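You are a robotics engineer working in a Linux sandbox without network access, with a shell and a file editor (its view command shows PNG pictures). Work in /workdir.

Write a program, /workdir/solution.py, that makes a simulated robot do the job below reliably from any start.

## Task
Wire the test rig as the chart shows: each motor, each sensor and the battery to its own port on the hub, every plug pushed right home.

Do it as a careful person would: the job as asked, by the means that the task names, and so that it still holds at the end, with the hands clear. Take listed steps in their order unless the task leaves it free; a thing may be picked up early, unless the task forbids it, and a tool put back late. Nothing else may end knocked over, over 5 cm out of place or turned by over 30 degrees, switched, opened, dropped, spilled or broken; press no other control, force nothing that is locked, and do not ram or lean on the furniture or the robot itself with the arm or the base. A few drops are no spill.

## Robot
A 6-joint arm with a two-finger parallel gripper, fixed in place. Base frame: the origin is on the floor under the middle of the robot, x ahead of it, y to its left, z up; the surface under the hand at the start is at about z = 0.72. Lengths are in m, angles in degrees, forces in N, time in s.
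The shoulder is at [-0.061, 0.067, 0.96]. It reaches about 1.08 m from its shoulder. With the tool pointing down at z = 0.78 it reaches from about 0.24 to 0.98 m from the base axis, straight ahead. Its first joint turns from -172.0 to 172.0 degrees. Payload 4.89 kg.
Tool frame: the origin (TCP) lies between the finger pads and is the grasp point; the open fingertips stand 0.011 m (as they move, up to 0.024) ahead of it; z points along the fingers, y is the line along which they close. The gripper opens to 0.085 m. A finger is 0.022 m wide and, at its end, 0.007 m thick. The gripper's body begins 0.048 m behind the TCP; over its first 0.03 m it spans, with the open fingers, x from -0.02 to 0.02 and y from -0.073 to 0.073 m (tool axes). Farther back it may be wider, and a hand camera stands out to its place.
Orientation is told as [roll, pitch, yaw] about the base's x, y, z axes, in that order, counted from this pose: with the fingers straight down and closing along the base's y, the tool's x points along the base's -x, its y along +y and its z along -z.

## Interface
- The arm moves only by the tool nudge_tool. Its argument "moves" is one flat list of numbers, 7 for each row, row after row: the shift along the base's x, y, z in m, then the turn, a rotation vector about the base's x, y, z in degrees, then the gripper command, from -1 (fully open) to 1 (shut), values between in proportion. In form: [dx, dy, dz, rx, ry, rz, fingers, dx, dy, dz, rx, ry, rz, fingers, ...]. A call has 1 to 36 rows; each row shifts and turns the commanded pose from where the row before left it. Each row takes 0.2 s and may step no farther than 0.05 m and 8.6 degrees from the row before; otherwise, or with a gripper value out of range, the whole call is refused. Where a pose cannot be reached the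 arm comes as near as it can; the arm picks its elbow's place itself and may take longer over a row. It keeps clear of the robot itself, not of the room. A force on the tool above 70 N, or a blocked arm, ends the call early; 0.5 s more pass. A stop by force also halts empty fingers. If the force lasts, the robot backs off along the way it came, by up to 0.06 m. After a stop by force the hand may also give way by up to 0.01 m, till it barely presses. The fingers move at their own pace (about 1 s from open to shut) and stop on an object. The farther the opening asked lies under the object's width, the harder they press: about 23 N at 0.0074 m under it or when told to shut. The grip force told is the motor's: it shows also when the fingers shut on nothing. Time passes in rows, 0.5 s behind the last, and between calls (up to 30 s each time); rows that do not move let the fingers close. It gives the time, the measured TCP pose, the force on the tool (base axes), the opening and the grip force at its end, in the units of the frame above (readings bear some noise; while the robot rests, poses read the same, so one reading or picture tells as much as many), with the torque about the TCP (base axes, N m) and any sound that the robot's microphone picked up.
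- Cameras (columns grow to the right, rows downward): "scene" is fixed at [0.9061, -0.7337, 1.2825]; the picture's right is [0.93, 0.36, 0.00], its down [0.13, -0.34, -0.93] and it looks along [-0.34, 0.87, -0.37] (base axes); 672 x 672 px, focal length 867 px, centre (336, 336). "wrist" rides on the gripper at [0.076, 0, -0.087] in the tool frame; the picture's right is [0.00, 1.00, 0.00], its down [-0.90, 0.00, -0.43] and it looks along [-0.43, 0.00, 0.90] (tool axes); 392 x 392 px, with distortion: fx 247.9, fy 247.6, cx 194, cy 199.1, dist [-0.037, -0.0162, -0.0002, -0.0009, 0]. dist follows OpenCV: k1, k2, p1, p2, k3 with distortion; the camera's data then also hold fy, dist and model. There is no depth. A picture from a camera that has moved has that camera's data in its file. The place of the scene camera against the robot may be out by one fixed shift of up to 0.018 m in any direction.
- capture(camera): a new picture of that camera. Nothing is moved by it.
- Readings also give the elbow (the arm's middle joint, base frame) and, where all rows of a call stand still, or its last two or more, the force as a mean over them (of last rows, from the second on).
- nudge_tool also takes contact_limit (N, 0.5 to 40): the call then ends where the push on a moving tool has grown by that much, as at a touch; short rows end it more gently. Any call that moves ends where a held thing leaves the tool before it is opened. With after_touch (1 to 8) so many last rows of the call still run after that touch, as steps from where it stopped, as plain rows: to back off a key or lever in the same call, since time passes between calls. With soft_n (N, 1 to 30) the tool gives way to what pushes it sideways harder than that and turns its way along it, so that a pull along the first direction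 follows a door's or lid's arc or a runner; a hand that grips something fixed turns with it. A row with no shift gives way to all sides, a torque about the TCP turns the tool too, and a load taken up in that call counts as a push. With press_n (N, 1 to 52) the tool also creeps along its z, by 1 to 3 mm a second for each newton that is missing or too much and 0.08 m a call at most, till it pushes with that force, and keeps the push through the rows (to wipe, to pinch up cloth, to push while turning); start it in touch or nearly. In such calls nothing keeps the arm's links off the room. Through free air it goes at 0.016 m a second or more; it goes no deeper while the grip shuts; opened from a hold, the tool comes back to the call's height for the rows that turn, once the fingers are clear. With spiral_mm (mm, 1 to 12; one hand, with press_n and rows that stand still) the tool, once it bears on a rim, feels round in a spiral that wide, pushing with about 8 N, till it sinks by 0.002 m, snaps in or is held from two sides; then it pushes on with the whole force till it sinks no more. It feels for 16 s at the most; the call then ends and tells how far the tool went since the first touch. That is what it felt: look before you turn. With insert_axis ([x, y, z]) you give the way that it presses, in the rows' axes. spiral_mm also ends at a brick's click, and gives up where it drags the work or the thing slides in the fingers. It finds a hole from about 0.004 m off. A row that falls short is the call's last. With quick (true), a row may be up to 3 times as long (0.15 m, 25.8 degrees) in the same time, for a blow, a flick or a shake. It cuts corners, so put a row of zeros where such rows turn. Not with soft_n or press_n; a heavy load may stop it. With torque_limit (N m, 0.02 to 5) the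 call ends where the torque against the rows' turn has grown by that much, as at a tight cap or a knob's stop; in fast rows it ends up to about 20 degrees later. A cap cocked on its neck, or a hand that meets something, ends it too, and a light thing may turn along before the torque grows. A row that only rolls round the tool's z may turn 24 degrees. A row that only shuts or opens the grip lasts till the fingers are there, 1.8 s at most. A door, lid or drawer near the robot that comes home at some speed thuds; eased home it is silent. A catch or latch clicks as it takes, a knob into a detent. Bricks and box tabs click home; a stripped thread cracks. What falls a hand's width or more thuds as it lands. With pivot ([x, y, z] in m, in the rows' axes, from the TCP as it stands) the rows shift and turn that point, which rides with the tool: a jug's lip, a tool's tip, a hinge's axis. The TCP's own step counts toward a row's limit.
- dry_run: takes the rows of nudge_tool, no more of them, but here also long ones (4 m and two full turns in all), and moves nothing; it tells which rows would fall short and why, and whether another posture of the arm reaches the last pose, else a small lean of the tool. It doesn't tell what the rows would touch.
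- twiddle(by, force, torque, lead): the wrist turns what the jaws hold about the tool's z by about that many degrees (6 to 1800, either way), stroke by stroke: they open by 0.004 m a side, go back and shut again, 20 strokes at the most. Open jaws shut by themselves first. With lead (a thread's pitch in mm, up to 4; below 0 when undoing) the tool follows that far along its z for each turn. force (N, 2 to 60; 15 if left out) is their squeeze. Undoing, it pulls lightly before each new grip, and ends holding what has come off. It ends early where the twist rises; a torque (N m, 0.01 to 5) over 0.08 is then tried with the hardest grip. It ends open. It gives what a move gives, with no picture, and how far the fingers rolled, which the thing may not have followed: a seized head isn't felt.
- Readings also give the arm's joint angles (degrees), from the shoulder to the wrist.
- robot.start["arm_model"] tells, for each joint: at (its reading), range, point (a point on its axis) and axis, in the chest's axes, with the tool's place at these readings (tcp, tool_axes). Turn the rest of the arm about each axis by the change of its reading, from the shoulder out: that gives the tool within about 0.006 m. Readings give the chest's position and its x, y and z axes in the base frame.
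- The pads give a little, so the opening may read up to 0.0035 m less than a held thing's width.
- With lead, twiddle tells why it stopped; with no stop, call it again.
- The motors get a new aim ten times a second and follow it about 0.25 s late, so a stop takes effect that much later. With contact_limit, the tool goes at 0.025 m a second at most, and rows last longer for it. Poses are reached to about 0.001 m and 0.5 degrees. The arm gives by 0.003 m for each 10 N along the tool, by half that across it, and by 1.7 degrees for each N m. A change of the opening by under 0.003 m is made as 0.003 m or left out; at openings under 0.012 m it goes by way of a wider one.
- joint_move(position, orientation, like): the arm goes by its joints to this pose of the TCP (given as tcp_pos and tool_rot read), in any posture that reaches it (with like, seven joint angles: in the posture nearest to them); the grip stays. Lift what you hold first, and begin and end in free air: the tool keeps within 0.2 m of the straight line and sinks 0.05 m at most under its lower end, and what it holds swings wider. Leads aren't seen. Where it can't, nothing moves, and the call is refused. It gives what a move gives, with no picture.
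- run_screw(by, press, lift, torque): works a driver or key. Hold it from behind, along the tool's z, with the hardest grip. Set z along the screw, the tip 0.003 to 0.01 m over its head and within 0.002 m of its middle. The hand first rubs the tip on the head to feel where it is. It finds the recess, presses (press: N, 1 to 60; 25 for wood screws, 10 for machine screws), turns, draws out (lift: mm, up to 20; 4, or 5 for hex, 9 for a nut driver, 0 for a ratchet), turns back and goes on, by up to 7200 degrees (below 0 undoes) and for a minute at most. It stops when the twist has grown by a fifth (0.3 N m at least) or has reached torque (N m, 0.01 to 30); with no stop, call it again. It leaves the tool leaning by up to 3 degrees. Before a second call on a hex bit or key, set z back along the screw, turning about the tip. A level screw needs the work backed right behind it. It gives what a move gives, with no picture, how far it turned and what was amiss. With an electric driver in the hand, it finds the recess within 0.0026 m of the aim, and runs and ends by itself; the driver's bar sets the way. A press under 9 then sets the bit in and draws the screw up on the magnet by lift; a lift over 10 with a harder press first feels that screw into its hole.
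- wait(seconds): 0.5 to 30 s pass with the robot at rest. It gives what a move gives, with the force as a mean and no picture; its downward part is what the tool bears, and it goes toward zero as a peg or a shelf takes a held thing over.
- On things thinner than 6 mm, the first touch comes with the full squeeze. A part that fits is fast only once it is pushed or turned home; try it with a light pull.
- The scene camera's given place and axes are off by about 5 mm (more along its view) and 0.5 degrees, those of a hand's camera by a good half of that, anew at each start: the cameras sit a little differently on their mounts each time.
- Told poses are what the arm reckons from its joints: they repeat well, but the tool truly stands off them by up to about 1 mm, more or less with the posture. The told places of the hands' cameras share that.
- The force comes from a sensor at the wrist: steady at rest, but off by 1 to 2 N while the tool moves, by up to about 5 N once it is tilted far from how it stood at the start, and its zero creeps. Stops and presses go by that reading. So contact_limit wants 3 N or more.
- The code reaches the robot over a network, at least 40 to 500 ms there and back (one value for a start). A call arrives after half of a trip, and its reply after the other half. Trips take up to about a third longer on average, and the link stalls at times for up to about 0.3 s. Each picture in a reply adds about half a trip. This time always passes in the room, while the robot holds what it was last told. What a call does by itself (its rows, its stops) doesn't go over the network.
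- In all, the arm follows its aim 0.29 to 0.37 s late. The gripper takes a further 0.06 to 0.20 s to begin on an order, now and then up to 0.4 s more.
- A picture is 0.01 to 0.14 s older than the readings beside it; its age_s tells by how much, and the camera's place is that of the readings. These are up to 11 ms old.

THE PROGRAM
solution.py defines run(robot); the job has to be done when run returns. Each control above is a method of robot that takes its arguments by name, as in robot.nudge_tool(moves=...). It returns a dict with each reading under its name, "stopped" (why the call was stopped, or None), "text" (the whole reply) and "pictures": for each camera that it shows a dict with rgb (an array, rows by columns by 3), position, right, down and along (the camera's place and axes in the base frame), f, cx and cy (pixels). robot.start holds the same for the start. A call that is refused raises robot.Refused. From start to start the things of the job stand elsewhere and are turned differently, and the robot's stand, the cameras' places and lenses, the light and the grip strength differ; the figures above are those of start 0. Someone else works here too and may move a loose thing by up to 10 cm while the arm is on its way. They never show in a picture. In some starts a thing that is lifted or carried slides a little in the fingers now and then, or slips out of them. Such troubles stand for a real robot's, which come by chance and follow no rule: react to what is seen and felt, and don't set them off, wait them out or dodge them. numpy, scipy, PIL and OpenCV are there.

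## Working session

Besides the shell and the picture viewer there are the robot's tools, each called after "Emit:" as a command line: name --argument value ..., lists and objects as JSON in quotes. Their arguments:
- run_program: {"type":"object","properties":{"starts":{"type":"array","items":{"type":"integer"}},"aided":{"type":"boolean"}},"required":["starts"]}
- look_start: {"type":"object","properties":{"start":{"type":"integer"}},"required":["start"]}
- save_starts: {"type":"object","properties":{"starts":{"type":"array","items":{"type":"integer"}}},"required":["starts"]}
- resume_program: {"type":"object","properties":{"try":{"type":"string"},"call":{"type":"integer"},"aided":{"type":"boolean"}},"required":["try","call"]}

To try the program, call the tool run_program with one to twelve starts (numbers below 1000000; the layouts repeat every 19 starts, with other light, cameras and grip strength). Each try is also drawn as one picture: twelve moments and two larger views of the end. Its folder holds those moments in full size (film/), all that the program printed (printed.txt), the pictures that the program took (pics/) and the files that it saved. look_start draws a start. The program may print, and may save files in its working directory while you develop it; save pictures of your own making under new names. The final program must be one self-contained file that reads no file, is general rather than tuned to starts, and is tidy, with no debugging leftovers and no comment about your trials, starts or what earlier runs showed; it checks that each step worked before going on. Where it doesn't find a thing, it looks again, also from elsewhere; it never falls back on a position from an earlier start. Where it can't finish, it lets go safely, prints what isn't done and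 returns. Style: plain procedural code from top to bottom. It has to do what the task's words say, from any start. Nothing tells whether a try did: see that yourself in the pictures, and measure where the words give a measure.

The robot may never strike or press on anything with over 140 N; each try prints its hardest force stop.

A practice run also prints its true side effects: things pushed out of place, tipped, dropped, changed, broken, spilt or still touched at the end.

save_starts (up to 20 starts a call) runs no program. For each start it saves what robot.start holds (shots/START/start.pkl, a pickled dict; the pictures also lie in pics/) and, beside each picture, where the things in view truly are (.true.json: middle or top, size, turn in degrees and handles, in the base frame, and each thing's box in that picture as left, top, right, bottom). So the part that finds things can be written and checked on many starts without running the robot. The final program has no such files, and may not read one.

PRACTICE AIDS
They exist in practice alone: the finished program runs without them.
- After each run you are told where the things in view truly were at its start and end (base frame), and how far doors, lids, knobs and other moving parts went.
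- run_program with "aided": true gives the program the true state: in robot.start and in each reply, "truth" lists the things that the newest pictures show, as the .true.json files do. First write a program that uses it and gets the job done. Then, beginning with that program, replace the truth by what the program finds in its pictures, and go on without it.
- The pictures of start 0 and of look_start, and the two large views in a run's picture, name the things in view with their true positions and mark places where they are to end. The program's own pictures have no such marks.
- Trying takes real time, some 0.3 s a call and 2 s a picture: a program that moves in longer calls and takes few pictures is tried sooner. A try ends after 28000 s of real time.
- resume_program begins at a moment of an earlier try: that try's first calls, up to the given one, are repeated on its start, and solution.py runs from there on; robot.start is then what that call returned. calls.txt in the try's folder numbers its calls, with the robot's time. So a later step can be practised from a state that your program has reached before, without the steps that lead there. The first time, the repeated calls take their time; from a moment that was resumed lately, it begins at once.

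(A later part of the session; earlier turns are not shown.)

```bash
cd /workdir; cat src/p3_rig.py src/p3z_chart.py src/p4_map.py
```

```text
# ---------------------------------------------------------------- finding the rig

def spot_rig(job, view):
    """Looks for the row of ports, tried on every red patch; gives a score and the rig's pose."""
    base = dict(job, rig=np.array([0.0, 0.0, TABLE_Z, 0.0]))
    places = np.array([port_place(name) for name in PORTS])
    colours = np.repeat([colour for _, colour in PORTS.values()], 4)
    rims = (places[:, None] + [[0, 0.0105, 0], [0, -0.0105, 0], [0, 0, 0.007], [0, 0, -0.007]]).reshape(-1, 3)
    casing = (places[:, None] + [[0, 0.017, 0], [0, -0.017, 0], [0, 0, -0.017]]).reshape(-1, 3)
    bright = view["smooth"].max(2)
    dark = np.clip(1.6 - 2 * bright / np.median(bright), 0, 1).astype(np.float32)
    tint = cv2.GaussianBlur(np.minimum(view["tint"], 0.6) / 0.6, (0, 0), 1.0)
    count, _, stats, centres = cv2.connectedComponentsWithStats((view["tint"][..., RED] > 0.45).astype(np.uint8))
    patches = sorted((i for i in range(1, count) if 8 < stats[i, 4] < 2500), key=lambda i: -stats[i, 4])[:25]
    yaws = np.arange(-180.0, 180.0, 0.75)
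    turns = Rotation.from_euler("z", yaws[:, None], degrees=True).as_matrix()
    eye = camera_pose(base, view)[0]
    best = (0.0, None)
    rises = (0.0,) if view["on_hand"] else (-0.024, -0.012, 0.0, 0.012, 0.024)
    for patch, name, rise in itertools.product(patches, ("PWR", "BATTERY"), rises):
        anchor = point_at_height(base, view, centres[patch], PORT_Z + rise)
        if np.linalg.norm(anchor[:2]) > 1.3:
            continue
        on_rims, on_casing = (project(base, view, anchor + np.einsum("aij,pj->api", turns, points - port_place(name)))
                              for points in (rims, casing))
        lit = sample(tint, on_rims)[:, np.arange(len(rims)), colours].reshape(len(yaws), -1, 4).mean(2)
        framed = sample(dark, on_casing).reshape(len(yaws), -1, 3).mean(2)
        scores = (lit * framed).sum(1) * (turns[:, :, 0] @ (anchor - eye) > 0)
        i = int(scores.argmax())
        if scores[i] > best[0]:
            origin = anchor - turns[i] @ port_place(name)
            best = (float(scores[i]), np.array([origin[0], origin[1], TABLE_Z, yaws[i]]))
    return best


def match_port(job, view, name, reach):
    """The pixel of a port's middle, sought within reach of where it is expected, or None."""
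    centre, colour, cell = port_place(name), PORTS[name][1], 0.00025
    ray = centre - camera_pose(job, view)[0]
    corners = project(job, view, centre + [[0, y, z] for y in (-0.015, 0.015) for z in (-0.012, 0.012)])
    if np.linalg.norm(ray) > 0.36 or ray[0] < 0.38 * np.linalg.norm(ray) or not in_sight(view, corners).all():
        return None
    half, slack = 56, int(reach / cell)
    z, y = np.mgrid[-half - slack:half + slack + 1, -half - slack:half + slack + 1] * cell
    patch = sample(view["contrast"][colour], project(job, view, centre + np.stack([0 * y, y, z], -1)))
    z, y = np.abs(np.mgrid[-half:half + 1, -half:half + 1] * cell)
    ring = (y < BEZEL[0] / 2) & (z < BEZEL[1] / 2) & ~((y < HOLES[colour][0] / 2) & (z < HOLES[colour][1] / 2))
    match = cv2.matchTemplate(patch, cv2.GaussianBlur(ring.astype(np.float32), (0, 0), 4), cv2.TM_CCOEFF_NORMED)
    _, score, _, (column, row) = cv2.minMaxLoc(match)
    if score < 0.8 or not (0 < column < 2 * slack and 0 < row < 2 * slack):
        return None
    offset = [index - slack + (a - c) / (2 * min(a - 2 * b + c, -1e-9))
              for index, (a, b, c) in ((column, match[row, column - 1:column + 2]), (row, match[row - 1:row + 2, column]))]
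    return project(job, view, centre + np.array([0, *offset]) * cell)


def adjust_rig(job, views, reach):
    """Fits the rig's pose and the hand camera's mount to the ports seen; gives their number and the misfit."""
    found = []
    for view in views:
        pixels = {name: match_port(job, view, name, reach) for name in PORTS}
        names = [name for name in PORTS if pixels[name] is not None]
        if names:
            found.append((view, np.array([port_place(name) for name in names]), np.array([pixels[name] for name in names])))
    if not found:
        return 0, np.inf

    def misfit(values):
        trial = dict(job, rig=values[:4], mount=values[4:])
        errors = [(project(trial, view, places) - pixels).ravel() for view, places, pixels in found]
        expected = np.append(values[4:] / [0.004, 0.004, 0.007, 0.007, 0.007, 0.007], (values[2] - TABLE_Z) / 0.004)
        return np.concatenate(errors + [0.4 * expected])

    fit = least_squares(misfit, np.append(job["rig"], job["mount"]), loss="soft_l1", f_scale=0.5,
                        x_scale=[0.001] * 3 + [0.1] + [0.001] * 6)
    job["rig"], job["mount"] = fit.x[:4], fit.x[4:]
    return sum(len(places) for _, places, _ in found), float(np.median(np.abs(fit.fun)))


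def find_rig(job):
    """Finds the rig roughly, from the first pictures or else by looking round with the hand."""
    views = [make_view(picture, camera == "wrist") for camera, picture in job["robot"].start["pictures"].items()]
    bearing = np.degrees(np.arctan2(*job["reply"]["tcp_pos"][1::-1]))
    for swing in (0, 35, 70, -35, -70, -105, 105):
        score, pose = max((spot_rig(job, view) for view in views), key=lambda found: found[0])
        if score > 3.0:
            job["rig"] = pose
            move(job, (-0.2, 0.0, 0.30), width=FULL_OPEN)
            move(job, (-0.14, 0.0, 0.20), pitch=-20, rest=1)
            view = look(job)
            score, pose = spot_rig(job, view)
            if score > 3.0:
                job["rig"] = pose
                if adjust_rig(job, [view], 0.012)[0] >= 4:
                    return [view]
            move(job, (-0.2, 0.0, 0.32))
        job["rig"] = np.array([0.0, 0.0, TABLE_Z, 0.0])
        way = float(np.clip(bearing + swing, -150, 150))
        move(job, 0.42 * heading(way) + [0, 0, 0.36], yaw=way, pitch=-15, width=FULL_OPEN, rest=1)
        views = [look(job), look(job, "scene")]
    return []


def calibrate(job, views):
    """Looks at the ports from many sides, which fixes both the rig's pose and the camera's mount."""
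    for y in (0.0, 0.24, -0.26):
        for aside, height, yaw, pitch in ((0.04, 0.125, -35, -15), (0.0, 0.13, 0, -28), (-0.04, 0.125, 35, -15)):
            move(job, within_reach(job, (-0.075, y + aside, height), yaw, pitch), yaw, pitch, rest=1)
            views.append(look(job))
        adjust_rig(job, views, 0.008)
    for y in (-0.35, -0.225, -0.068, 0.068, 0.22, 0.30):
        views.append(look_from(job, (-0.06, y, 0.09)))
    count, misfit = adjust_rig(job, views, 0.004)
    return count >= 25 and misfit < 0.6


# ---------------------------------------------------------------- reading the chart

def chart_rows(view):
    """The chart's rows from the top as (colour, left label, right label); none unless all are seen."""
    lines, tint = [], view["tint"][::-1, ::-1]
    for colour in COLOURS:
        strength = cv2.morphologyEx(view["contrast"][colour][::-1, ::-1], cv2.MORPH_TOPHAT, np.ones((21, 1), np.uint8))
        coloured = (strength > 22) & (tint[..., colour] > 0.1)
        count, patches, stats, _ = cv2.connectedComponentsWithStats(coloured.astype(np.uint8))
        for i in range(1, count):
            if not (70 < stats[i, 2] < 260 and stats[i, 3] < 0.25 * stats[i, 2]):
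                continue
            rows, columns = np.nonzero(patches == i)
            tints = np.percentile(tint[rows, columns], 90, axis=0)
            if tints.argmax() == colour and tints[colour] > 0.4:
                firm = columns[strength[rows, columns] > 0.5 * np.percentile(strength[rows, columns], 90)]
                ends = np.array([firm.min() - 0.5, firm.max() + 0.5])
                lines.append((colour, np.column_stack([ends, np.polyval(np.polyfit(columns, rows, 1), ends)])))
    usual = np.median([ends[:, 0] for _, ends in lines], 0) if lines else None
    lines = sorted((line for line in lines if np.abs(line[1][:, 0] - usual).max() < 0.18 * (usual[1] - usual[0])),
                   key=lambda line: line[1][:, 1].mean())[:len(DEVICES)]
    if len(lines) < len(DEVICES):
        return []
    upright = np.float32([(x, 20 + 40 * row) for row in range(len(lines)) for x in (150, 400)])
    warp = cv2.findHomography(np.float32([ends for _, ends in lines]).reshape(-1, 2), upright)[0]
    grey = np.ascontiguousarray(view["rgb"][::-1, ::-1].mean(2), np.float32)
    sheet = cv2.warpPerspective(grey, warp, (500, 40 * len(lines)), flags=cv2.INTER_CUBIC).reshape(len(lines), 40, 500)
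    return [(colour, row[8:33, 24:148], row[8:33, 403:477]) for (colour, _), row in zip(lines, sheet)]


def likeness(label, word):
    """How well a label's lettering matches a word, at whatever width and height suit it best."""
    ink = np.zeros((120, 80 * len(word) + 40), np.uint8)
    cv2.putText(ink, word, (20, 95), cv2.FONT_HERSHEY_SIMPLEX, 3, 255, 11, cv2.LINE_AA)
    if word.endswith("1"):
        stem = cv2.boundingRect(ink)[0] + cv2.boundingRect(ink)[2] - 6
        cv2.line(ink, (stem - 17, 95), (stem + 17, 95), 255, 11)
    left, top, wide, high = cv2.boundingRect(ink)
    ink = ink[top:top + high, left:left + wide].astype(np.float32)
    best = -1.0
    for tall, stretch in itertools.product((15, 17, 19), np.arange(0.9, 1.5, 0.05)):
        size = (int(stretch * tall * wide / high), tall)
        if size[0] + 4 <= label.shape[1]:
            pattern = cv2.GaussianBlur(np.pad(cv2.resize(ink, size, interpolation=cv2.INTER_AREA), 2), (0, 0), 1.2)
            best = max(best, float(cv2.matchTemplate(label, pattern, cv2.TM_CCOEFF_NORMED).max()))
    return best


def read_column(labels, words):
    """Which word each label shows, and by how much that reading beats the next best."""
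    scores = np.array([[likeness(label, word) for word in words] for label in labels])
    ranked = sorted(((scores[range(len(words)), order].sum(), order) for order in itertools.permutations(range(len(words)))), reverse=True)
    margin = ranked[0][0] - ranked[1][0] if len(ranked) > 1 else 1.0
    return [words[i] for i in ranked[0][1]], margin if ranked[0][0] > 0.5 * len(words) else 0.0


def read_chart(job):
    """The pairs of ports that the chart joins; empty if it cannot be read with certainty."""
    for x, y, z, pitch in ((-0.05, 0.0, 0.235, -61), (-0.02, 0.0, 0.245, -58), (-0.05, -0.07, 0.24, -63),
                           (-0.05, 0.07, 0.24, -63), (-0.12, 0.0, 0.24, -66), (-0.08, 0.0, 0.29, -56)):
        move(job, (x, y, z), pitch=pitch, rest=1)
        rows, links, margins = chart_rows(look(job)), [], []
        for colour in COLOURS:
            names = ports_of(colour)
            own = [row for row in rows if row[0] == colour]
            if 2 * len(own) != len(names):
                break
            devices, first = read_column([row[1] for row in own], [name for name in names if name in DEVICES])
            sockets, second = read_column([row[2] for row in own], [name for name in names if name not in DEVICES])
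            links += zip(devices, sockets)
            margins += [first, second]
        if len(links) == len(DEVICES) and min(margins) > 0.08:
            return links
    return []


# ---------------------------------------------------------------- the map of the leads

MAP_CORNER = np.array([0.03, 0.60])     # x and y of the first cell; rows run to -x, columns to -y
MAP_SHAPE = (520, 1240)
CELL = 0.001
LEVELS = (0.002, 0.0075, 0.014, 0.020, 0.026, 0.032)


def to_cell(points):
    """Map pixels (column, row) of points in the rig's frame."""
    return ((MAP_CORNER - np.asarray(points)[..., :2]) / CELL)[..., ::-1]


def steepness(job, view, points):
    ray = points - camera_pose(job, view)[0]
    return (-ray[..., 2] / np.linalg.norm(ray, axis=-1)).astype(np.float32)


def agree(total, weights, weakest):
    """How surely a colour is at a place, from the views' weighted sum and the view that shows it least."""
    return np.minimum(total / np.maximum(weights, 1e-6)[..., None], 1.5 * weakest + 0.08)


def clutter_at(job, views, points):
    """How surely some lead is at these points, by all views that see them."""
    total, weights, weakest = 0.0, np.zeros(points.shape[:-1]), 2.0
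    for view in views:
        pixels = project(job, view, points)
        weight = in_sight(view, pixels) * np.maximum(steepness(job, view, points), 0) ** 6
        weight = weight * (weight > 0.04)
        values = sample(view["tint"], pixels).max(-1, keepdims=True)
        total, weights = total + values * weight[..., None], weights + weight
        weakest = np.minimum(weakest, values + 2.0 * (weight == 0)[..., None])
    return agree(total, weights, weakest)[..., 0]


def build_map(job, views):
    """Level slices through the room over the table that tell how surely each colour is there."""
    rows, columns = np.mgrid[:MAP_SHAPE[0]:4, :MAP_SHAPE[1]:4] + 1.5
    flat = np.dstack([MAP_CORNER[0] - rows * CELL, MAP_CORNER[1] - columns * CELL, 0 * rows])
    slices = []
    for level in LEVELS:
        total, weakest = np.zeros((*MAP_SHAPE, 3), np.float32), np.full((*MAP_SHAPE, 3), 2.0, np.float32)
        weights, witnesses = np.zeros((2, *MAP_SHAPE), np.float32)
        for view in views:
            pixels = project(job, view, flat + [0, 0, level]).astype(np.float32)
            steep = steepness(job, view, flat + [0, 0, level])
            left, top, wide, high = cv2.boundingRect((in_sight(view, pixels) & (steep > 0.62)).astype(np.uint8))
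            if wide < 2 or high < 2:
                continue
            pixels, steep = (cv2.resize(coarse[top:top + high, left:left + wide], None, fx=4, fy=4) for coarse in (pixels, steep))
            part = np.s_[4 * top + 2:4 * (top + high) - 2, 4 * left + 2:4 * (left + wide) - 2]
            pixels, steep = np.ascontiguousarray(pixels[2:-2, 2:-2]), steep[2:-2, 2:-2]
            seen = in_sight(view, pixels) & (steep > 0.62)
            values = cv2.remap(view["tint"], pixels, None, cv2.INTER_LINEAR)
            weight = seen * steep ** 6
            total[part] += values * weight[..., None]
            weights[part] += weight
            witnesses[part] += seen
            weakest[part] = np.minimum(weakest[part], values + np.float32(2) * ~seen[..., None])
        slices.append(agree(total, weights, weakest) * (witnesses >= (1 if level < 0.015 else 2))[..., None])
    slices = np.array(slices, np.float32)
    slices[:, :int(MAP_CORNER[0] / CELL) + 9, int((MAP_CORNER[1] - 0.36) / CELL):int((MAP_CORNER[1] + 0.41) / CELL)] = 0
    strongest = cv2.dilate(slices[:3].max(0), np.ones((41, 41), np.uint8))
    return np.clip(slices / np.clip(cv2.blur(strongest, (21, 21)), 0.6, 1.0), 0, 1)


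def from_above(slices):
    return (slices * (1 - 4 * np.float32(LEVELS))[:, None, None, None]).max(0)


# ---------------------------------------------------------------- finding plugs

def outline_edges(job, view, colour, pose, reach):
    """Where a plug's outline is seen near that of the posed model, and the share of it that was found."""
    rounding = 0.0015
    corners = CORNERS * (BODY / 2 - rounding)
    pixels = project(job, view, on_plug(pose, corners))
    place, axes = camera_pose(job, view)
    scale = view["f"] / max((pose[:3] - place) @ axes[:, 2], 0.02)
    if pixels.min() < -50 or pixels.max() > 500:
        return None
    hull = cv2.convexHull(pixels.astype(np.float32), returnPoints=False).ravel()
    points, normals = [], []
    for a, b in zip(hull, np.roll(hull, -1)):
        side = pixels[b] - pixels[a]
        length = np.linalg.norm(side)
        normal = np.array([side[1], -side[0]]) / max(length, 1e-6)
        normal *= np.sign(normal @ (pixels[a] - pixels.mean(0)))
        for share in (np.arange(int(length / 1.5)) + 0.5) / max(int(length / 1.5), 1):
            points.append(corners[a] + share * (corners[b] - corners[a]))
            normals.append(normal)
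    if not points:
        return None
    points, normals = np.array(points), np.array(normals)
    rim = project(job, view, on_plug(pose, points)) + normals * rounding * scale
    tail = project(job, view, on_plug(pose, [[-BODY[0] / 2 - back, 0, 0] for back in np.linspace(0, 0.016, 9)]))
    usable = np.linalg.norm(rim[:, None] - tail, axis=2).min(1) > 0.0048 * scale
    usable &= in_sight(view, rim + 2 * normals)
    steps = np.arange(-reach * scale - 2.5, reach * scale + 2.5, 0.25)
    lines = rim[:, None] + steps[:, None] * normals[:, None]
    strength = sample(view["contrast"][colour], lines)
    tint = sample(view["tint"], lines)
    fall = (strength[:, :-4] - strength[:, 4:])[:, 6:-6]
    inner, outer = tint[:, :-16], tint[:, 16:]
    clean = (inner[..., colour] - outer[..., colour] > 0.28) & (np.delete(outer, colour, 2).max(2) < 0.45)
    middle = (steps[:-4] + steps[4:])[6:-6] / 2
    best = (fall * clean * np.exp(-0.5 * (middle / (reach * scale)) ** 2)).argmax(1)
    rows = np.arange(len(rim))
    found = usable & clean[rows, best] & (fall[rows, best] > 4)
    weight = np.maximum(fall - 0.5 * fall[rows, best, None], 0) * (np.abs(middle - middle[best, None]) < 1.6)
    offset = (weight @ middle) / np.maximum(weight.sum(1), 1e-6)
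    seen = rim + normals * (offset - rounding * scale)[:, None]
    return points[found], normals[found], seen[found], int(usable.sum())


def fit_plug(job, views, colour, pose, spread, reaches=(0.004, 0.0025, 0.0015)):
    """Fits a plug's pose to its outline in the views; gives the pose and the share of the outline that fits."""
    guess, spread, share = np.array(pose, float), np.array(spread, float), 0.0
    pose = guess
    for reach in reaches:
        edges = [(view, found) for view in views if (found := outline_edges(job, view, colour, pose, reach))]
        if sum(len(found[0]) for _, found in edges) < 10:
            return pose, 0.0

        def misfit(change):
            return np.concatenate([((project(job, view, on_plug(guess + change * spread, points)) - seen) * normals).sum(1)
                                   for view, (points, normals, seen, _) in edges])

        def softened(change):
            errors = misfit(change)
            return np.append(np.sign(errors) * 0.6 * np.sqrt(np.log1p((errors / 0.6) ** 2)), 0.6 * change)

        change = least_squares(softened, (pose - guess) / spread, method="lm", max_nfev=80).x
        pose = guess + change * spread
        share = float((np.abs(misfit(change)) < 0.9).sum() / sum(found[3] for _, found in edges))
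    return pose, share


def nearest_views(job, views, place, count):
    seeing = [view for view in views if in_sight(view, project(job, view, place[None, :3]))[0] and steepness(job, view, place[:3]) > 0.62]
    return sorted(seeing, key=lambda view: -steepness(job, view, place[:3]))[:count]


def likely_poses(slices, colour, most):
    """The poses at which the map looks most like a plug of this colour, each with a score."""
    top, low, above = slices[2, ..., colour], slices[1, ..., colour], from_above(slices)
    others = np.delete(above, colour, 2).max(2)
    solid = np.maximum(top, 0.7 * others * (cv2.blur(top, (15, 15)) > 0.25)).astype(np.float32)
    rows, columns = np.nonzero((cv2.blur(top, (15, 15)) > 0.42)[::2, ::2])
    if not len(rows):
        return []
    places = MAP_CORNER - 2 * CELL * np.column_stack([rows, columns])
    parts = [(solid, 1.5, list(itertools.product((-12, -6, 0, 6, 12), (-7, 0, 7)))),
             (top, -0.45, list(itertools.product((-12, -6, 0, 6, 12), (-12, 12)))),
             (top, -0.3, [(17, -7), (17, 0), (17, 7)]),
             (top, -0.45, list(itertools.product((-17, -21), (-8, 8)))),
             (np.maximum(low, 0.6 * others), 0.6, [(-16, -2.5), (-16, 2.5), (-19, -2), (-19, 2), (-22, 0)]),
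             (np.maximum(cv2.dilate(above[..., colour], np.ones((3, 3))), 0.6 * others), 0.3, [(-27, 0), (-31, 0), (-35, 0)])]
    yaws = np.arange(-180, 180, 6.0)
    scores = np.zeros((len(yaws), len(places)))
    for (i, yaw), (image, weight, offsets) in itertools.product(enumerate(yaws), parts):
        points = places[:, None] + 0.001 * np.array(offsets) @ turn(yaw)[:2, :2].T
        scores[i] += weight * sample(image, to_cell(points)).mean(1)
    found = []
    while len(found) < most and scores.max() > 1.0:
        i, j = np.unravel_index(scores.argmax(), scores.shape)
        found.append((float(scores[i, j]), np.array([*places[j], BODY[2] / 2, yaws[i], 0, 0])))
        away = np.linalg.norm(places - places[j], axis=1)
        scores[np.ix_(np.abs(wrap(yaws - yaws[i])) < 40, away < 0.012)] = 0
        scores[:, away < (0.014 if found[-1][0] > 1.95 else 0)] = 0
    return found


def overlap(first, second):
    """The share of a plug's body that another one covers, seen from above."""
    boxes = [((1000 * pose[0], 1000 * pose[1]), (1000 * BODY[0], 1000 * BODY[1]), pose[3]) for pose in (first, second)]
    corners = cv2.rotatedRectangleIntersection(*boxes)[1]
    return 0.0 if corners is None else cv2.contourArea(cv2.convexHull(corners)) / (1e6 * BODY[0] * BODY[1])


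def spot_plugs(job, views, slices, colour, count):
    """Up to count loose plugs of a colour, judged by shape, by outline and by a cable that is no finished lead's."""
    gains, candidates, plugs = spare_gains(job, slices, colour), [], []
    for score, pose in likely_poses(slices, colour, 2 * count + 6):
        if any(plug["sureness"] > 3.6 and overlap(plug["pose"], pose) > 0.25 for plug in candidates):
            continue
        pose, share = fit_plug(job, nearest_views(job, views, pose, 4), colour, pose, (0.004, 0.004, 0.0008, 8, 2, 2), (0.004, 0.002))
        plug = dict(colour=colour, pose=pose, port=None)
        strides = follow_cable(gains, plug, 0.12)
        tail = max(1 - strides[14][2][0] / 30, 0.0)
        candidates.append(dict(plug, sureness=score + 1.2 * share + tail, cable=way_back(strides, 0), parts=(score, share, tail)))
    for plug in sorted(candidates, key=lambda plug: -plug["sureness"]):
        if plug["sureness"] > 2.0 and all(overlap(plug["pose"], other["pose"]) < 0.25 for other in plugs):
            plugs.append(plug)
    job["cands"] = candidates, plugs
    return plugs[:count]


# ---------------------------------------------------------------- tracing cables

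STRIDE = 0.005


def cable_end(plug):
    return on_plug(plug["pose"], [-BODY[0] / 2 - RELIEF, 0, 0])[:2]


def cable_gains(slices, colour):
    """What a stride over each cell earns: 3 on a cable's middle, 2 where another colour may hide it."""
    above = from_above(slices)
    own = cv2.GaussianBlur(above[..., colour], (0, 0), 1.2)
    own = own / np.clip(cv2.dilate(own, np.ones((7, 7), np.uint8)), 0.5, 1.0)
    hidden = cv2.dilate(np.delete(above, colour, 2).max(2), np.ones((3, 3), np.uint8))
    return np.maximum(5.0 * np.clip(own - 0.3, 0, 0.6), 2.0 * np.clip(2 * hidden - 0.4, 0, 1)).astype(np.float32)


def spare_gains(job, slices, colour):
    """The gains with less to earn along the leads that are plugged in at both ends."""
    gains = cable_gains(slices, colour)
    limit = np.full_like(gains, 3.0)
    for plug in job["plugs"].get(colour, ()):
        if plug["port"] in job["seated"] and plug["mate"]["port"] in job["seated"] and plug["port"] < plug["mate"]["port"]:
            cost, way = way_to(follow_cable(gains, plug, CABLE + 0.04), plug["mate"])
            if cost < 80:
                cv2.polylines(limit, [np.round(to_cell(way)).astype(np.int32)], False, 1.5, 5)
    return np.minimum(gains, limit)


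def follow_cable(gains, plug, length):
    """The likely ways of a plug's cable: for each stride their places, headings, costs and earlier strides."""
    bends = np.radians(np.arange(-28, 29, 4.0))
    places = cable_end(plug) + np.outer([-0.001, 0, 0.001], heading(plug["pose"][3] + 90)[:2])
    angles, totals = np.full(3, np.radians(plug["pose"][3] + 180)), np.zeros(3)
    strides = [(places, angles, totals, np.zeros(3, int))]
    for _ in range(int(length / STRIDE)):
        parent = np.repeat(np.arange(len(places)), len(bends))
        angles = (angles[:, None] + bends).ravel()
        stride = STRIDE * np.column_stack([np.cos(angles), np.sin(angles)])
        places = places[parent] + stride
        cost = 3.0 - (sample(gains, to_cell(places)) + sample(gains, to_cell(places - stride / 2))) / 2
        totals = (totals[:, None] + (bends / np.radians(16)) ** 2).ravel() + cost
        order = np.flatnonzero(totals < totals.min() + 35)
        order = order[np.argsort(totals[order])]
        cells = np.round(np.column_stack([places[order] / 0.002, np.degrees(angles[order]) / 8])).astype(np.int64)
        keep = order[np.sort(np.unique(cells @ [1 << 24, 1 << 12, 1], return_index=True)[1])[:1200]]
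        places, angles, totals = places[keep], angles[keep], totals[keep]
        strides.append((places, angles, totals, parent[keep]))
    return strides


def way_back(strides, index):
    """The points of the way that ends at this index in the last stride."""
    points = []
    for places, _, _, parent in strides[::-1]:
        points.append(places[index])
        index = parent[index]
    return np.array(points[::-1])


def way_to(strides, plug):
    """The cost and the points of the best way that enters this plug after about one cable's length."""
    best = (np.inf, 0, 0)
    for count in range(int((CABLE - 0.06) / STRIDE), len(strides)):
        places, angles, totals, _ = strides[count]
        ahead, aside = ((cable_end(plug) - places) @ turn(plug["pose"][3])[:2, :2]).T
        kink = wrap(np.degrees(angles) - plug["pose"][3])
        wrong = np.abs(count * STRIDE + ahead - CABLE) / 0.008
        costs = totals + (aside / 0.002) ** 2 + (kink / 18) ** 2 + np.minimum(wrong, 2) * wrong + 1e3 * (np.abs(ahead) > 0.004)
        best = min(best, (float(costs.min()), count, int(costs.argmin())))
    return best[0], way_back(strides[:best[1] + 1], best[2])
```

```bash
cd /workdir; cat src/p5_leads.py src/p6_pick.py
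```

```text
# ---------------------------------------------------------------- keeping track of the leads

def all_plugs(job):
    return [plug for plugs in job["plugs"].values() for plug in plugs if plug["pose"] is not None]


def pairings(items):
    if len(items) < 2:
        yield ()
    for other in items[1:]:
        for rest in pairings([item for item in items[1:] if item != other]):
            yield ((items[0], other),) + rest


def misplaced(job, port, mate_port):
    """Whether a plug in this port is at odds with the chart, given the port of its lead's other end."""
    return bool(port) and mate_port != job["chart"][port] and (bool(mate_port) or job["chart"][port] in job["seated"])


def folded_cost(first, second):
    """How unlike the two ends of a folded lead two plugs lie."""
    if first["pose"] is None or second["pose"] is None:
        return 10.0
    ahead, aside = (second["pose"][:2] - first["pose"][:2]) @ turn(first["pose"][3])[:2, :2]
    twist = wrap(second["pose"][3] - first["pose"][3])
    return min(20.0, (twist / 10) ** 2 + (ahead / 0.012) ** 2 + (max(abs(aside) - 0.055, 0) / 0.012) ** 2)


def moved_cost(job, before, now):
    """How unlikely it is that a plug seen now is the one that was seen before."""
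    if before["port"] in job["seated"]:
        return 0.0 if before["port"] == now["port"] else 1e3
    if before["pose"] is None or now["pose"] is None:
        return 8.0
    way = np.linalg.norm(before["pose"][:2] - now["pose"][:2]) + 0.0005 * abs(wrap(before["pose"][3] - now["pose"][3]))
    return way / 0.03 if before["port"] or before.get("stirred") else 10 * (1 - np.exp(-way / 0.015)) + way / 0.025


def earlier_odds(job, plugs):
    """What each pairing of these plugs costs by all that was seen of them before."""
    numbers, colour = list(range(len(plugs))), plugs[0]["colour"]
    if colour not in job["plugs"]:
        return {pairs: sum(folded_cost(plugs[i], plugs[j]) for i, j in pairs) for pairs in pairings(numbers)}
    moved = np.array([[moved_cost(job, before, now) for now in plugs] for before in job["plugs"][colour]])
    odds = dict.fromkeys(pairings(numbers), 1e3)
    for order in itertools.permutations(numbers):
        cost = moved[numbers, order].sum()
        for pairs, before in job["odds"][colour].items() if cost < 1e3 else ():
            now = tuple(sorted(tuple(sorted((order[i], order[j]))) for i, j in pairs))
            odds[now] = min(odds[now], before + cost)
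    return odds


def update_leads(job, slices, colour, loose):
    """Takes in the plugs of a colour, traces their cables and weighs anew which two are ends of one lead."""
    plugs = [dict(colour=colour, pose=seated_pose(name), port=name) for name in ports_of(colour) if name in job["seated"]] + loose
    seen, gains, traced, ways = len(plugs), cable_gains(slices, colour), {}, []
    for i, plug in enumerate(plugs):
        strides = follow_cable(gains, plug, CABLE + 0.04)
        ways.append(way_back(strides[:int(CABLE / STRIDE) + 1], 0))
        plug.setdefault("cable", ways[i][:25])
        traced.update({(i, j): way_to(strides, plugs[j]) for j in range(i + 1, seen)})
    plugs += [dict(colour=colour, pose=None, port=None) for _ in range(len(ports_of(colour)) - seen)]
    odds = earlier_odds(job, plugs)
    costs = {pairs: sum(min(traced.get(pair, [50.0])[0], 60.0) for pair in pairs) for pairs in odds}
    for pairs, cost in costs.items():
        excess = cost - min(costs.values())
        odds[pairs] += 0.1 * excess + np.clip(excess - 8, 0, 25)
    best = min(odds, key=lambda pairs: odds[pairs] + 15 * any(
        misplaced(job, plugs[i]["port"], plugs[j]["port"]) for pair in pairs for i, j in (pair, pair[::-1])))
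    job["plugs"][colour], job["odds"][colour] = plugs, {pairs: min(cost - min(odds.values()), 60) for pairs, cost in odds.items()}
    for i, j in best:
        plugs[i]["mate"], plugs[j]["mate"] = plugs[j], plugs[i]
        if i < seen <= j:
            step = ways[i][-1] - ways[i][-2]
            place = ways[i][-1] + step / STRIDE * (BODY[0] / 2 + RELIEF)
            pose = np.array([*place, BODY[2] / 2, np.degrees(np.arctan2(step[1], step[0])), 0, 0])
            plugs[j].update(pose=pose, cable=ways[i][::-1], stirred=True, sureness=0.0)
        elif j < seen and traced[i, j][0] < 60:
            plugs[i]["cable"], plugs[j]["cable"] = traced[i, j][1], traced[i, j][1][::-1]


def check_ports(job, views):
    """Notes which of the ports in sight hold a plug; gives, for those that stand out or askew, by how much."""
    proud = {}
    for name, (_, colour) in PORTS.items():
        home = seated_pose(name)
        near = nearest_views(job, views, home, 3)
        filled = clutter_at(job, near, on_plug(home, list(itertools.product((-0.01, -0.004), (-0.004, 0.004), [BODY[2] / 2])))).mean()
        if near and filled < 0.25 and name in job["seated"]:
            job["seated"].remove(name)
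        if filled < 0.25:
            continue
        pose, share = fit_plug(job, near, colour, home, (0.003, 0.0006, 0.0004, 1.5, 1.5, 1.0), (0.004, 0.0025, 0.0015))
        if name not in job["seated"] and len(near) > 1 and filled > 0.7 and share > 0.8 and np.abs(pose - home)[1:3].max() < 0.0015:
            job["seated"].append(name)
        if name in job["seated"] and share > 0.5 and (home[0] - pose[0] > 0.0007 or abs(pose[1] - home[1]) > 0.002):
            proud[name] = float(np.clip(home[0] - pose[0], 0, 0.008))
    return proud


def survey(job, colours):
    """Looks over the ports and leads of these colours; where a plug is in doubt, again from more places."""
    span = [PORTS[name][0] for colour in colours for name in ports_of(colour)]
    span += [y for plug in all_plugs(job) if plug["colour"] in colours for y in plug["cable"][:, 1]]
    left, right = min(max(span) + 0.03, 0.45), max(min(span) - 0.03, -0.48)
    ys = np.linspace(left, right, max(3, int((left - right) / 0.2) + 2))
    wider = np.linspace(min(left + 0.1, 0.5), max(right - 0.1, -0.52), len(ys) + 1)
    bare, before = [], set(job["seated"])
    rise(job, 0.11)
    for rows in (((-0.08, ys), (-0.25, ys)), ((-0.16, wider), (-0.02, wider))):
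        for x, line in rows:
            bare += [look_from(job, (x, y, 0.19)) for y in sorted(line, reverse=bool(tool_pose(job)[1] > line.mean()))]
        job["proud"] = check_ports(job, bare)
        if any(PORTS[name][1] not in colours for name in before ^ set(job["seated"])):
            return survey(job, COLOURS)
        views = [without_seated(job, view) for view in bare]
        slices = build_map(job, views)
        wanted = {colour: len(set(ports_of(colour)) - set(job["seated"])) for colour in colours}
        loose = {colour: spot_plugs(job, views, slices, colour, wanted[colour]) if wanted[colour] else [] for colour in colours}
        if all(sum(plug["sureness"] > 2.8 for plug in loose[colour]) == wanted[colour] for colour in colours):
            break
    job["views"], job["clutter"] = views, from_above(slices).max(2)
    for colour in colours:
        update_leads(job, slices, colour, loose[colour])


# ---------------------------------------------------------------- taking hold of a plug

DEEP, SHALLOW = 0.0025, 0.0057      # the fingertips' height over a plug's underside
HOLD = -0.002                       # the grip's place along a plug
NARROW = 0.0235                     # an opening that fits between seated plugs


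def wrist_yaw(job, place, yaw):
    """The tool's yaw for jaws across this heading: facing along it where the wrist allows, else the other way."""
    yaw = wrap(yaw)
    return yaw if wrist_allows(job, place, yaw) and abs(yaw) < 150 else wrap(yaw + 180)


def tool_over(tips, yaw, lean, back=0.0):
    return tips + turn(yaw, lean)[:, 2] * (TIP + back)


def lean_for(job, poses):
    """The least lean of the tool with which the arm reaches plugs in all of these poses."""
    def spare(lean):
        yaws = [wrist_yaw(job, pose, pose[3]) for pose in poses]
        return min(spare_reach(job, tool_over(pose[:3], yaw, lean), yaw, lean) for pose, yaw in zip(poses, yaws))

    leans = (0.0, -5.0, -10.0, -15.0, -20.0, -25.0)
    return next((lean for lean in leans if spare(lean) > 0.003), max(leans, key=spare))


def blocked(job, plug, tips, yaw, lean, opening):
    """Whether the hand, its fingertips at this place, would be out of reach or meet the rig or another plug."""
    fingers = [(x, side * (opening / 2 + out), up) for x in (-0.011, -0.004, 0.004, 0.011) for side in (-1, 1)
               for out, up in ((0.0, 0.0), (0.007, 0.0), (0.0, 0.009), (0.013, 0.009), (0.0, 0.022), (0.015, 0.022), (0.015, 0.035))]
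    links = [(x, side * (opening / 2 + 0.028), 0.048) for x in (-0.017, 0.017) for side in (-1, 1)]
    points = tips + np.array(fingers + links) @ turn(yaw, lean).T
    beside = (points[:, 1] < PORTS["LEFT"][0] + 0.06) & (points[:, 1] > PORTS["RANGE"][0] - 0.06)
    if (beside & (points[:, 0] > np.where(points[:, 2] < 0.006, -0.0135, -0.003)) & (points[:, 2] < 0.066)).any():
        return True
    for other in all_plugs(job):
        if other is not plug and np.linalg.norm(other["pose"][:2] - tips[:2]) < 0.09:
            x, y, z = ((points - other["pose"][:3]) @ turn(other["pose"][3])).T
            half = np.where(np.abs(x) < BODY[0] / 2 + 0.001, BODY[1] / 2 + 0.001, 0.006)
            if ((x > -0.023) & (x < BODY[0] / 2 + NOSE[other["colour"]]) & (np.abs(y) < half) & (z < BODY[2] / 2 + 0.001)).any():
                return True
    return spare_reach(job, tool_over(tips, yaw, lean), yaw, lean) < 0


def finger_clutter(job, views, tips, yaw, lean, alongs, inner, opening):
    """For each shift along the jaws, the area (mm2) of cable that the fingers would come down on."""
    xs = np.arange(min(alongs) - 0.013, max(alongs) + 0.0135, 0.002)
    ys = np.arange(inner, opening / 2 + 0.0145, 0.002)
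    x, y, up = np.meshgrid(xs, np.append(ys, -ys), np.arange(0.0015, 0.034, 0.0025), indexing="ij")
    points = tips + np.stack([x + up * np.tan(np.radians(lean)), y, up], -1) @ turn(yaw).T
    filled = np.clip((clutter_at(job, views, points) - 0.45) / 0.2, 0, 1) * ((np.abs(y) < opening / 2 + 0.0085) | (up > 0.011))
    areas = 4 * filled.max(2).sum(1)
    return np.array([areas[np.abs(xs - along) < 0.0135].sum() for along in alongs])


def plan_grip(job, views, plug, lean=0.0, depths=(DEEP, SHALLOW)):
    """The best way to get the fingers round a plug: they come down where it is free and slide to its middle."""
    pose, alongs, options = plug["pose"], np.arange(-30, 25, 2) / 1000, []
    yaw, way = wrist_yaw(job, pose, pose[3]), heading(pose[3])
    for depth, opening in itertools.product(depths, (0.026, 0.023)):
        tips = np.array([*pose[:2], max(pose[2] - BODY[2] / 2, 0.0) + depth])
        areas = finger_clutter(job, views, tips, pose[3], lean * (heading(yaw) @ way), alongs, BODY[1] / 2 + 0.003, opening)
        free = np.array([not blocked(job, plug, tips + along * way, yaw, lean, opening) for along in alongs])
        for along, area in zip(alongs, areas):
            hold = float(np.clip(along, -0.008, HOLD))
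            passed = (alongs >= min(along, hold)) & (alongs <= max(along, hold))
            if free[passed].all() and (depth == SHALLOW or along == hold):
                cost = area + 0.1 * areas[passed].max() + 500 * abs(hold - HOLD) + 300 * abs(along - hold)
                cost += 4 * (along != hold) + 4 * (along < hold) + 2 * (depth == SHALLOW) + 1.5 * (opening < 0.025)
                options.append(dict(cost=float(cost), down=tips + along * way, hold=tips + hold * way, combs=along < hold,
                                    yaw=yaw, lean=lean, opening=opening))
    return min(options, key=lambda option: option["cost"], default=dict(cost=np.inf))


def inspect(job, plug):
    """Looks closely at a loose plug and refines its pose; gives the views and whether it is there."""
    x, y = plug["pose"][:2]
    side = 1.0 if tool_pose(job)[1] > y else -1.0
    views = [without_seated(job, look_from(job, (min(x + ahead, 0.04), y + aside, 0.11)))
             for ahead, aside in ((0.076, 0.075 * side), (0.076, 0.0), (0.076, -0.075 * side), (-0.02, 0.0))]
    fits = [fit_plug(job, views, plug["colour"], [x, y, z, plug["pose"][3], 0, roll], (0.003, 0.003, 0.002, 8, 6, 6))
            for z, roll in ((BODY[2] / 2, 0), (BODY[1] / 2, 90))]
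    pose, share = fits[int(fits[1][1] > fits[0][1] + 0.1)]
    body = on_plug(pose, [(along, across, 0.005) for along in (-0.009, 0, 0.009) for across in (-0.005, 0.005)])
    if share < 0.3 or np.linalg.norm(pose[:2] - (x, y)) > 0.008 or np.median(clutter_at(job, views, body)) < 0.5:
        return views, False
    if abs(pose[2] - BODY[2] / 2) < 0.0013 and np.abs(pose[4:]).max() < 4.5:
        pose[2], pose[4:] = BODY[2] / 2, 0.0
    plug["pose"] = pose
    return views, True


def come_down(job, tips, yaw, lean, opening):
    """Lowers the open fingers to a place; False if they met something on the way."""
    above, goal = tool_over(tips, yaw, lean, 0.036), tool_over(tips, yaw, lean)
    move(job, (*above[:2], max(tool_pose(job)[2], 0.11)), yaw, lean, width=opening)
    move(job, above, yaw, lean, step=0.02, rest=1)
    home_in(job, above, yaw, lean)
    move(job, goal, yaw, lean, step=0.005, contact_limit=4)
    return tool_pose(job)[2] < goal[2] + 0.003


def let_go(job, opening):
    set_grip(job, opening)
    rise(job, 0.11)


def grip_plug(job, grip):
    """Shuts the fingers on a plug as planned; gives the opening, 0 if the fingers did not get there."""
    yaw, lean = grip["yaw"], grip["lean"]
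    if not come_down(job, grip["down"], yaw, lean, grip["opening"]):
        return 0.0
    if not np.allclose(grip["down"], grip["hold"]):
        move(job, tool_over(grip["hold"], yaw, lean), yaw, lean, step=0.004, contact_limit=5)
    return set_grip(job, 0.0) if np.linalg.norm(tool_pose(job)[:3] - tool_over(grip["hold"], yaw, lean)) < 0.006 else 0.0


def in_hand(job, pose):
    """The pose in the tool's frame of a plug that was gripped in this pose."""
    tool = tool_pose(job)
    ahead, _, up = (pose[:3] - tool[:3]) @ turn(*tool[3:])
    return np.array([ahead, 0.0, up, 0.0, pose[4] - tool[4], 0.0])


def crowding(job, plug, places):
    """How crowded the table is round each of these places, leaving out the plug's own end of its lead."""
    clutter = np.clip(2 * job["clutter"] - 0.6, 0, 1)
    own = np.vstack([on_plug(plug["pose"], [[0.008, 0, 0]])[:, :2], plug["cable"][:16]])
    cv2.polylines(clutter, [to_cell(own).astype(np.int32)], False, 0, 12)
    cv2.circle(clutter, to_cell(plug["pose"]).astype(int).tolist(), 19, 0, -1)
    crowded = sample(cv2.GaussianBlur(clutter, (0, 0), 17), to_cell(places))
    too_far = np.array([max(0.02 - spare_reach(job, (*place, TIP)), 0) for place in places])
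    return crowded + 10 * (np.maximum(places[:, 0] + 0.07, 0) + np.maximum(-0.29 - places[:, 0], 0) + too_far)


def put_down(job, plug, held, swing=0.0):
    """Lays the held plug on free table nearby, turned by swing."""
    tool = tool_pose(job)
    places = np.array([(x, tool[1] + y) for x in np.arange(-0.24, -0.07, 0.02) for y in np.arange(-0.08, 0.081, 0.02)])
    costs = crowding(job, plug, places) + 0.3 * np.linalg.norm(places - tool[:2], axis=1)
    if plug["mate"]["port"]:
        costs += np.linalg.norm(places - cable_end(plug["mate"]), axis=1) > CABLE - 0.09
    move(job, (min(tool[0], -0.06), tool[1], 0.07), tool[3], tool[4], contact_limit=6)
    move(job, (*places[costs.argmin()], 0.07), tool[3] + swing, tool[4], contact_limit=6)
    tool = tool_pose(job)
    shift(job, (0, 0, max(BODY[2] / 2 - (turn(0, tool[4]) @ held[:3])[2], TIP + 0.003) - tool[2]), step=0.005, contact_limit=4)
    plug["pose"] = np.array([*tool[:2], BODY[2] / 2, wrap(tool[3]), 0, 0])
    let_go(job, 0.03)


def roll_over(job):
    """Tips the held plug, which stood on its narrow side, onto its flat one."""
    tool = tool_pose(job)
    roll = max((-52.0, 52.0), key=lambda roll: spare_reach(job, tool, tool[3], 0, roll))
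    swing = turn(tool[3]) @ (turn(0, 0, roll) - np.eye(3)) @ [0, 0, -0.018]
    back = np.array([min(tool[0], -0.1), tool[1], tool[2] + 0.02])
    if move(job, back, tool[3], contact_limit=6):
        move(job, back - swing, tool[3], roll=roll, contact_limit=6)
    shift(job, (0, 0, -0.012), step=0.003, contact_limit=4)
    set_grip(job, 0.034)
    shift(job, turn(*tool_pose(job)[3:]) @ [0, 0, 0.03], step=0.01)
    rise(job, 0.12)


def plan_pinch(job, views, plug, tries):
    """The place along a plug's cable, the yaw and the opening with which the fingers take that cable alone."""
    cable, options = plug["cable"], []
    others = np.vstack([other["cable"] for other in all_plugs(job) if other is not plug and other is not plug["mate"]] + [np.ones((1, 2))])
    for i in range(3, min(len(cable) - 3, 40)):
        step = cable[i - 2] - cable[i + 2]
        tips = np.array([*cable[i], 0.0017])
        yaw = wrist_yaw(job, tips, np.degrees(np.arctan2(step[1], step[0])))
        near = views + nearest_views(job, job["views"], tips, 2 if i > 10 else 0)
        shown = clutter_at(job, near, tips + np.outer(np.arange(0, 0.016, 0.002), [0, 0, 1])).max()
        company = np.exp(-(np.linalg.norm(others[:, None] - cable[i - 2:i + 3], axis=2).min() / 0.007) ** 4)
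        for opening in (0.016, 0.012):
            if shown > 0.3 and not blocked(job, plug, tips, yaw, 0.0, opening):
                area = finger_clutter(job, near, tips, yaw, 0.0, [0.0], 0.0055, opening)[0]
                variety = 15 * np.cos(0.5 * i + 2.1 * tries) * (tries > 1)
                options.append((area + 60 * company + 1.5 * i + 4 * (opening < 0.014) + variety, i, yaw, opening))
    return min(options)[1:] if options else None


def pull_free(job, views, plug, tries):
    """Draws a plug that cannot be gripped to free table by its own cable; False if that cannot be pinched."""
    pinch = plan_pinch(job, views, plug, tries)
    if not pinch:
        return False
    i, yaw, opening = pinch
    place, step = plug["cable"][i], plug["cable"][i + 2] - plug["cable"][i - 2]
    away = np.degrees(np.arctan2(step[1], step[0]))
    swings = np.arange(-60, 61, 15) * (1.0 if i < 8 else 0.5)
    pulls = np.array([length * heading(away + swing) for length in (0.04, 0.06, 0.08, 0.1) for swing in swings])
    costs = crowding(job, plug, plug["pose"][:2] + pulls[:, :2]) + 0.3 * np.linalg.norm(pulls, axis=1)
    costs += 10 * np.maximum(place[0] + pulls[:, 0] + 0.05, 0)
    if plug["mate"]["port"]:
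        costs += np.linalg.norm(place + pulls[:, :2] - cable_end(plug["mate"]), axis=1) > CABLE - i * STRIDE - 0.04
    pull, back = pulls[costs.argmin()], 0.02 * heading(away)
    come_down(job, np.array([*place, 0.0017]), yaw, 0.0, opening)
    pinched = 0.001 < set_grip(job, 0.0) < 0.0085
    note("  pinch", i, round(job["reply"]["gripper_width"] * 1000, 1), (pull[:2] * 1000).round())
    if pinched:
        if shift(job, back + [0, 0, 0.005], step=0.003, contact_limit=4):
            shift(job, pull - back + [0, 0, 0.009], step=0.003, contact_limit=4)
        shift(job, (0, 0, TIP + 0.004 - tool_pose(job)[2]), step=0.005, contact_limit=4)
        plug["pose"] = plug["pose"] + [*(tool_pose(job)[:2] - place), 0, 0, 0, 0]
    let_go(job, 0.016)
    return pinched
```

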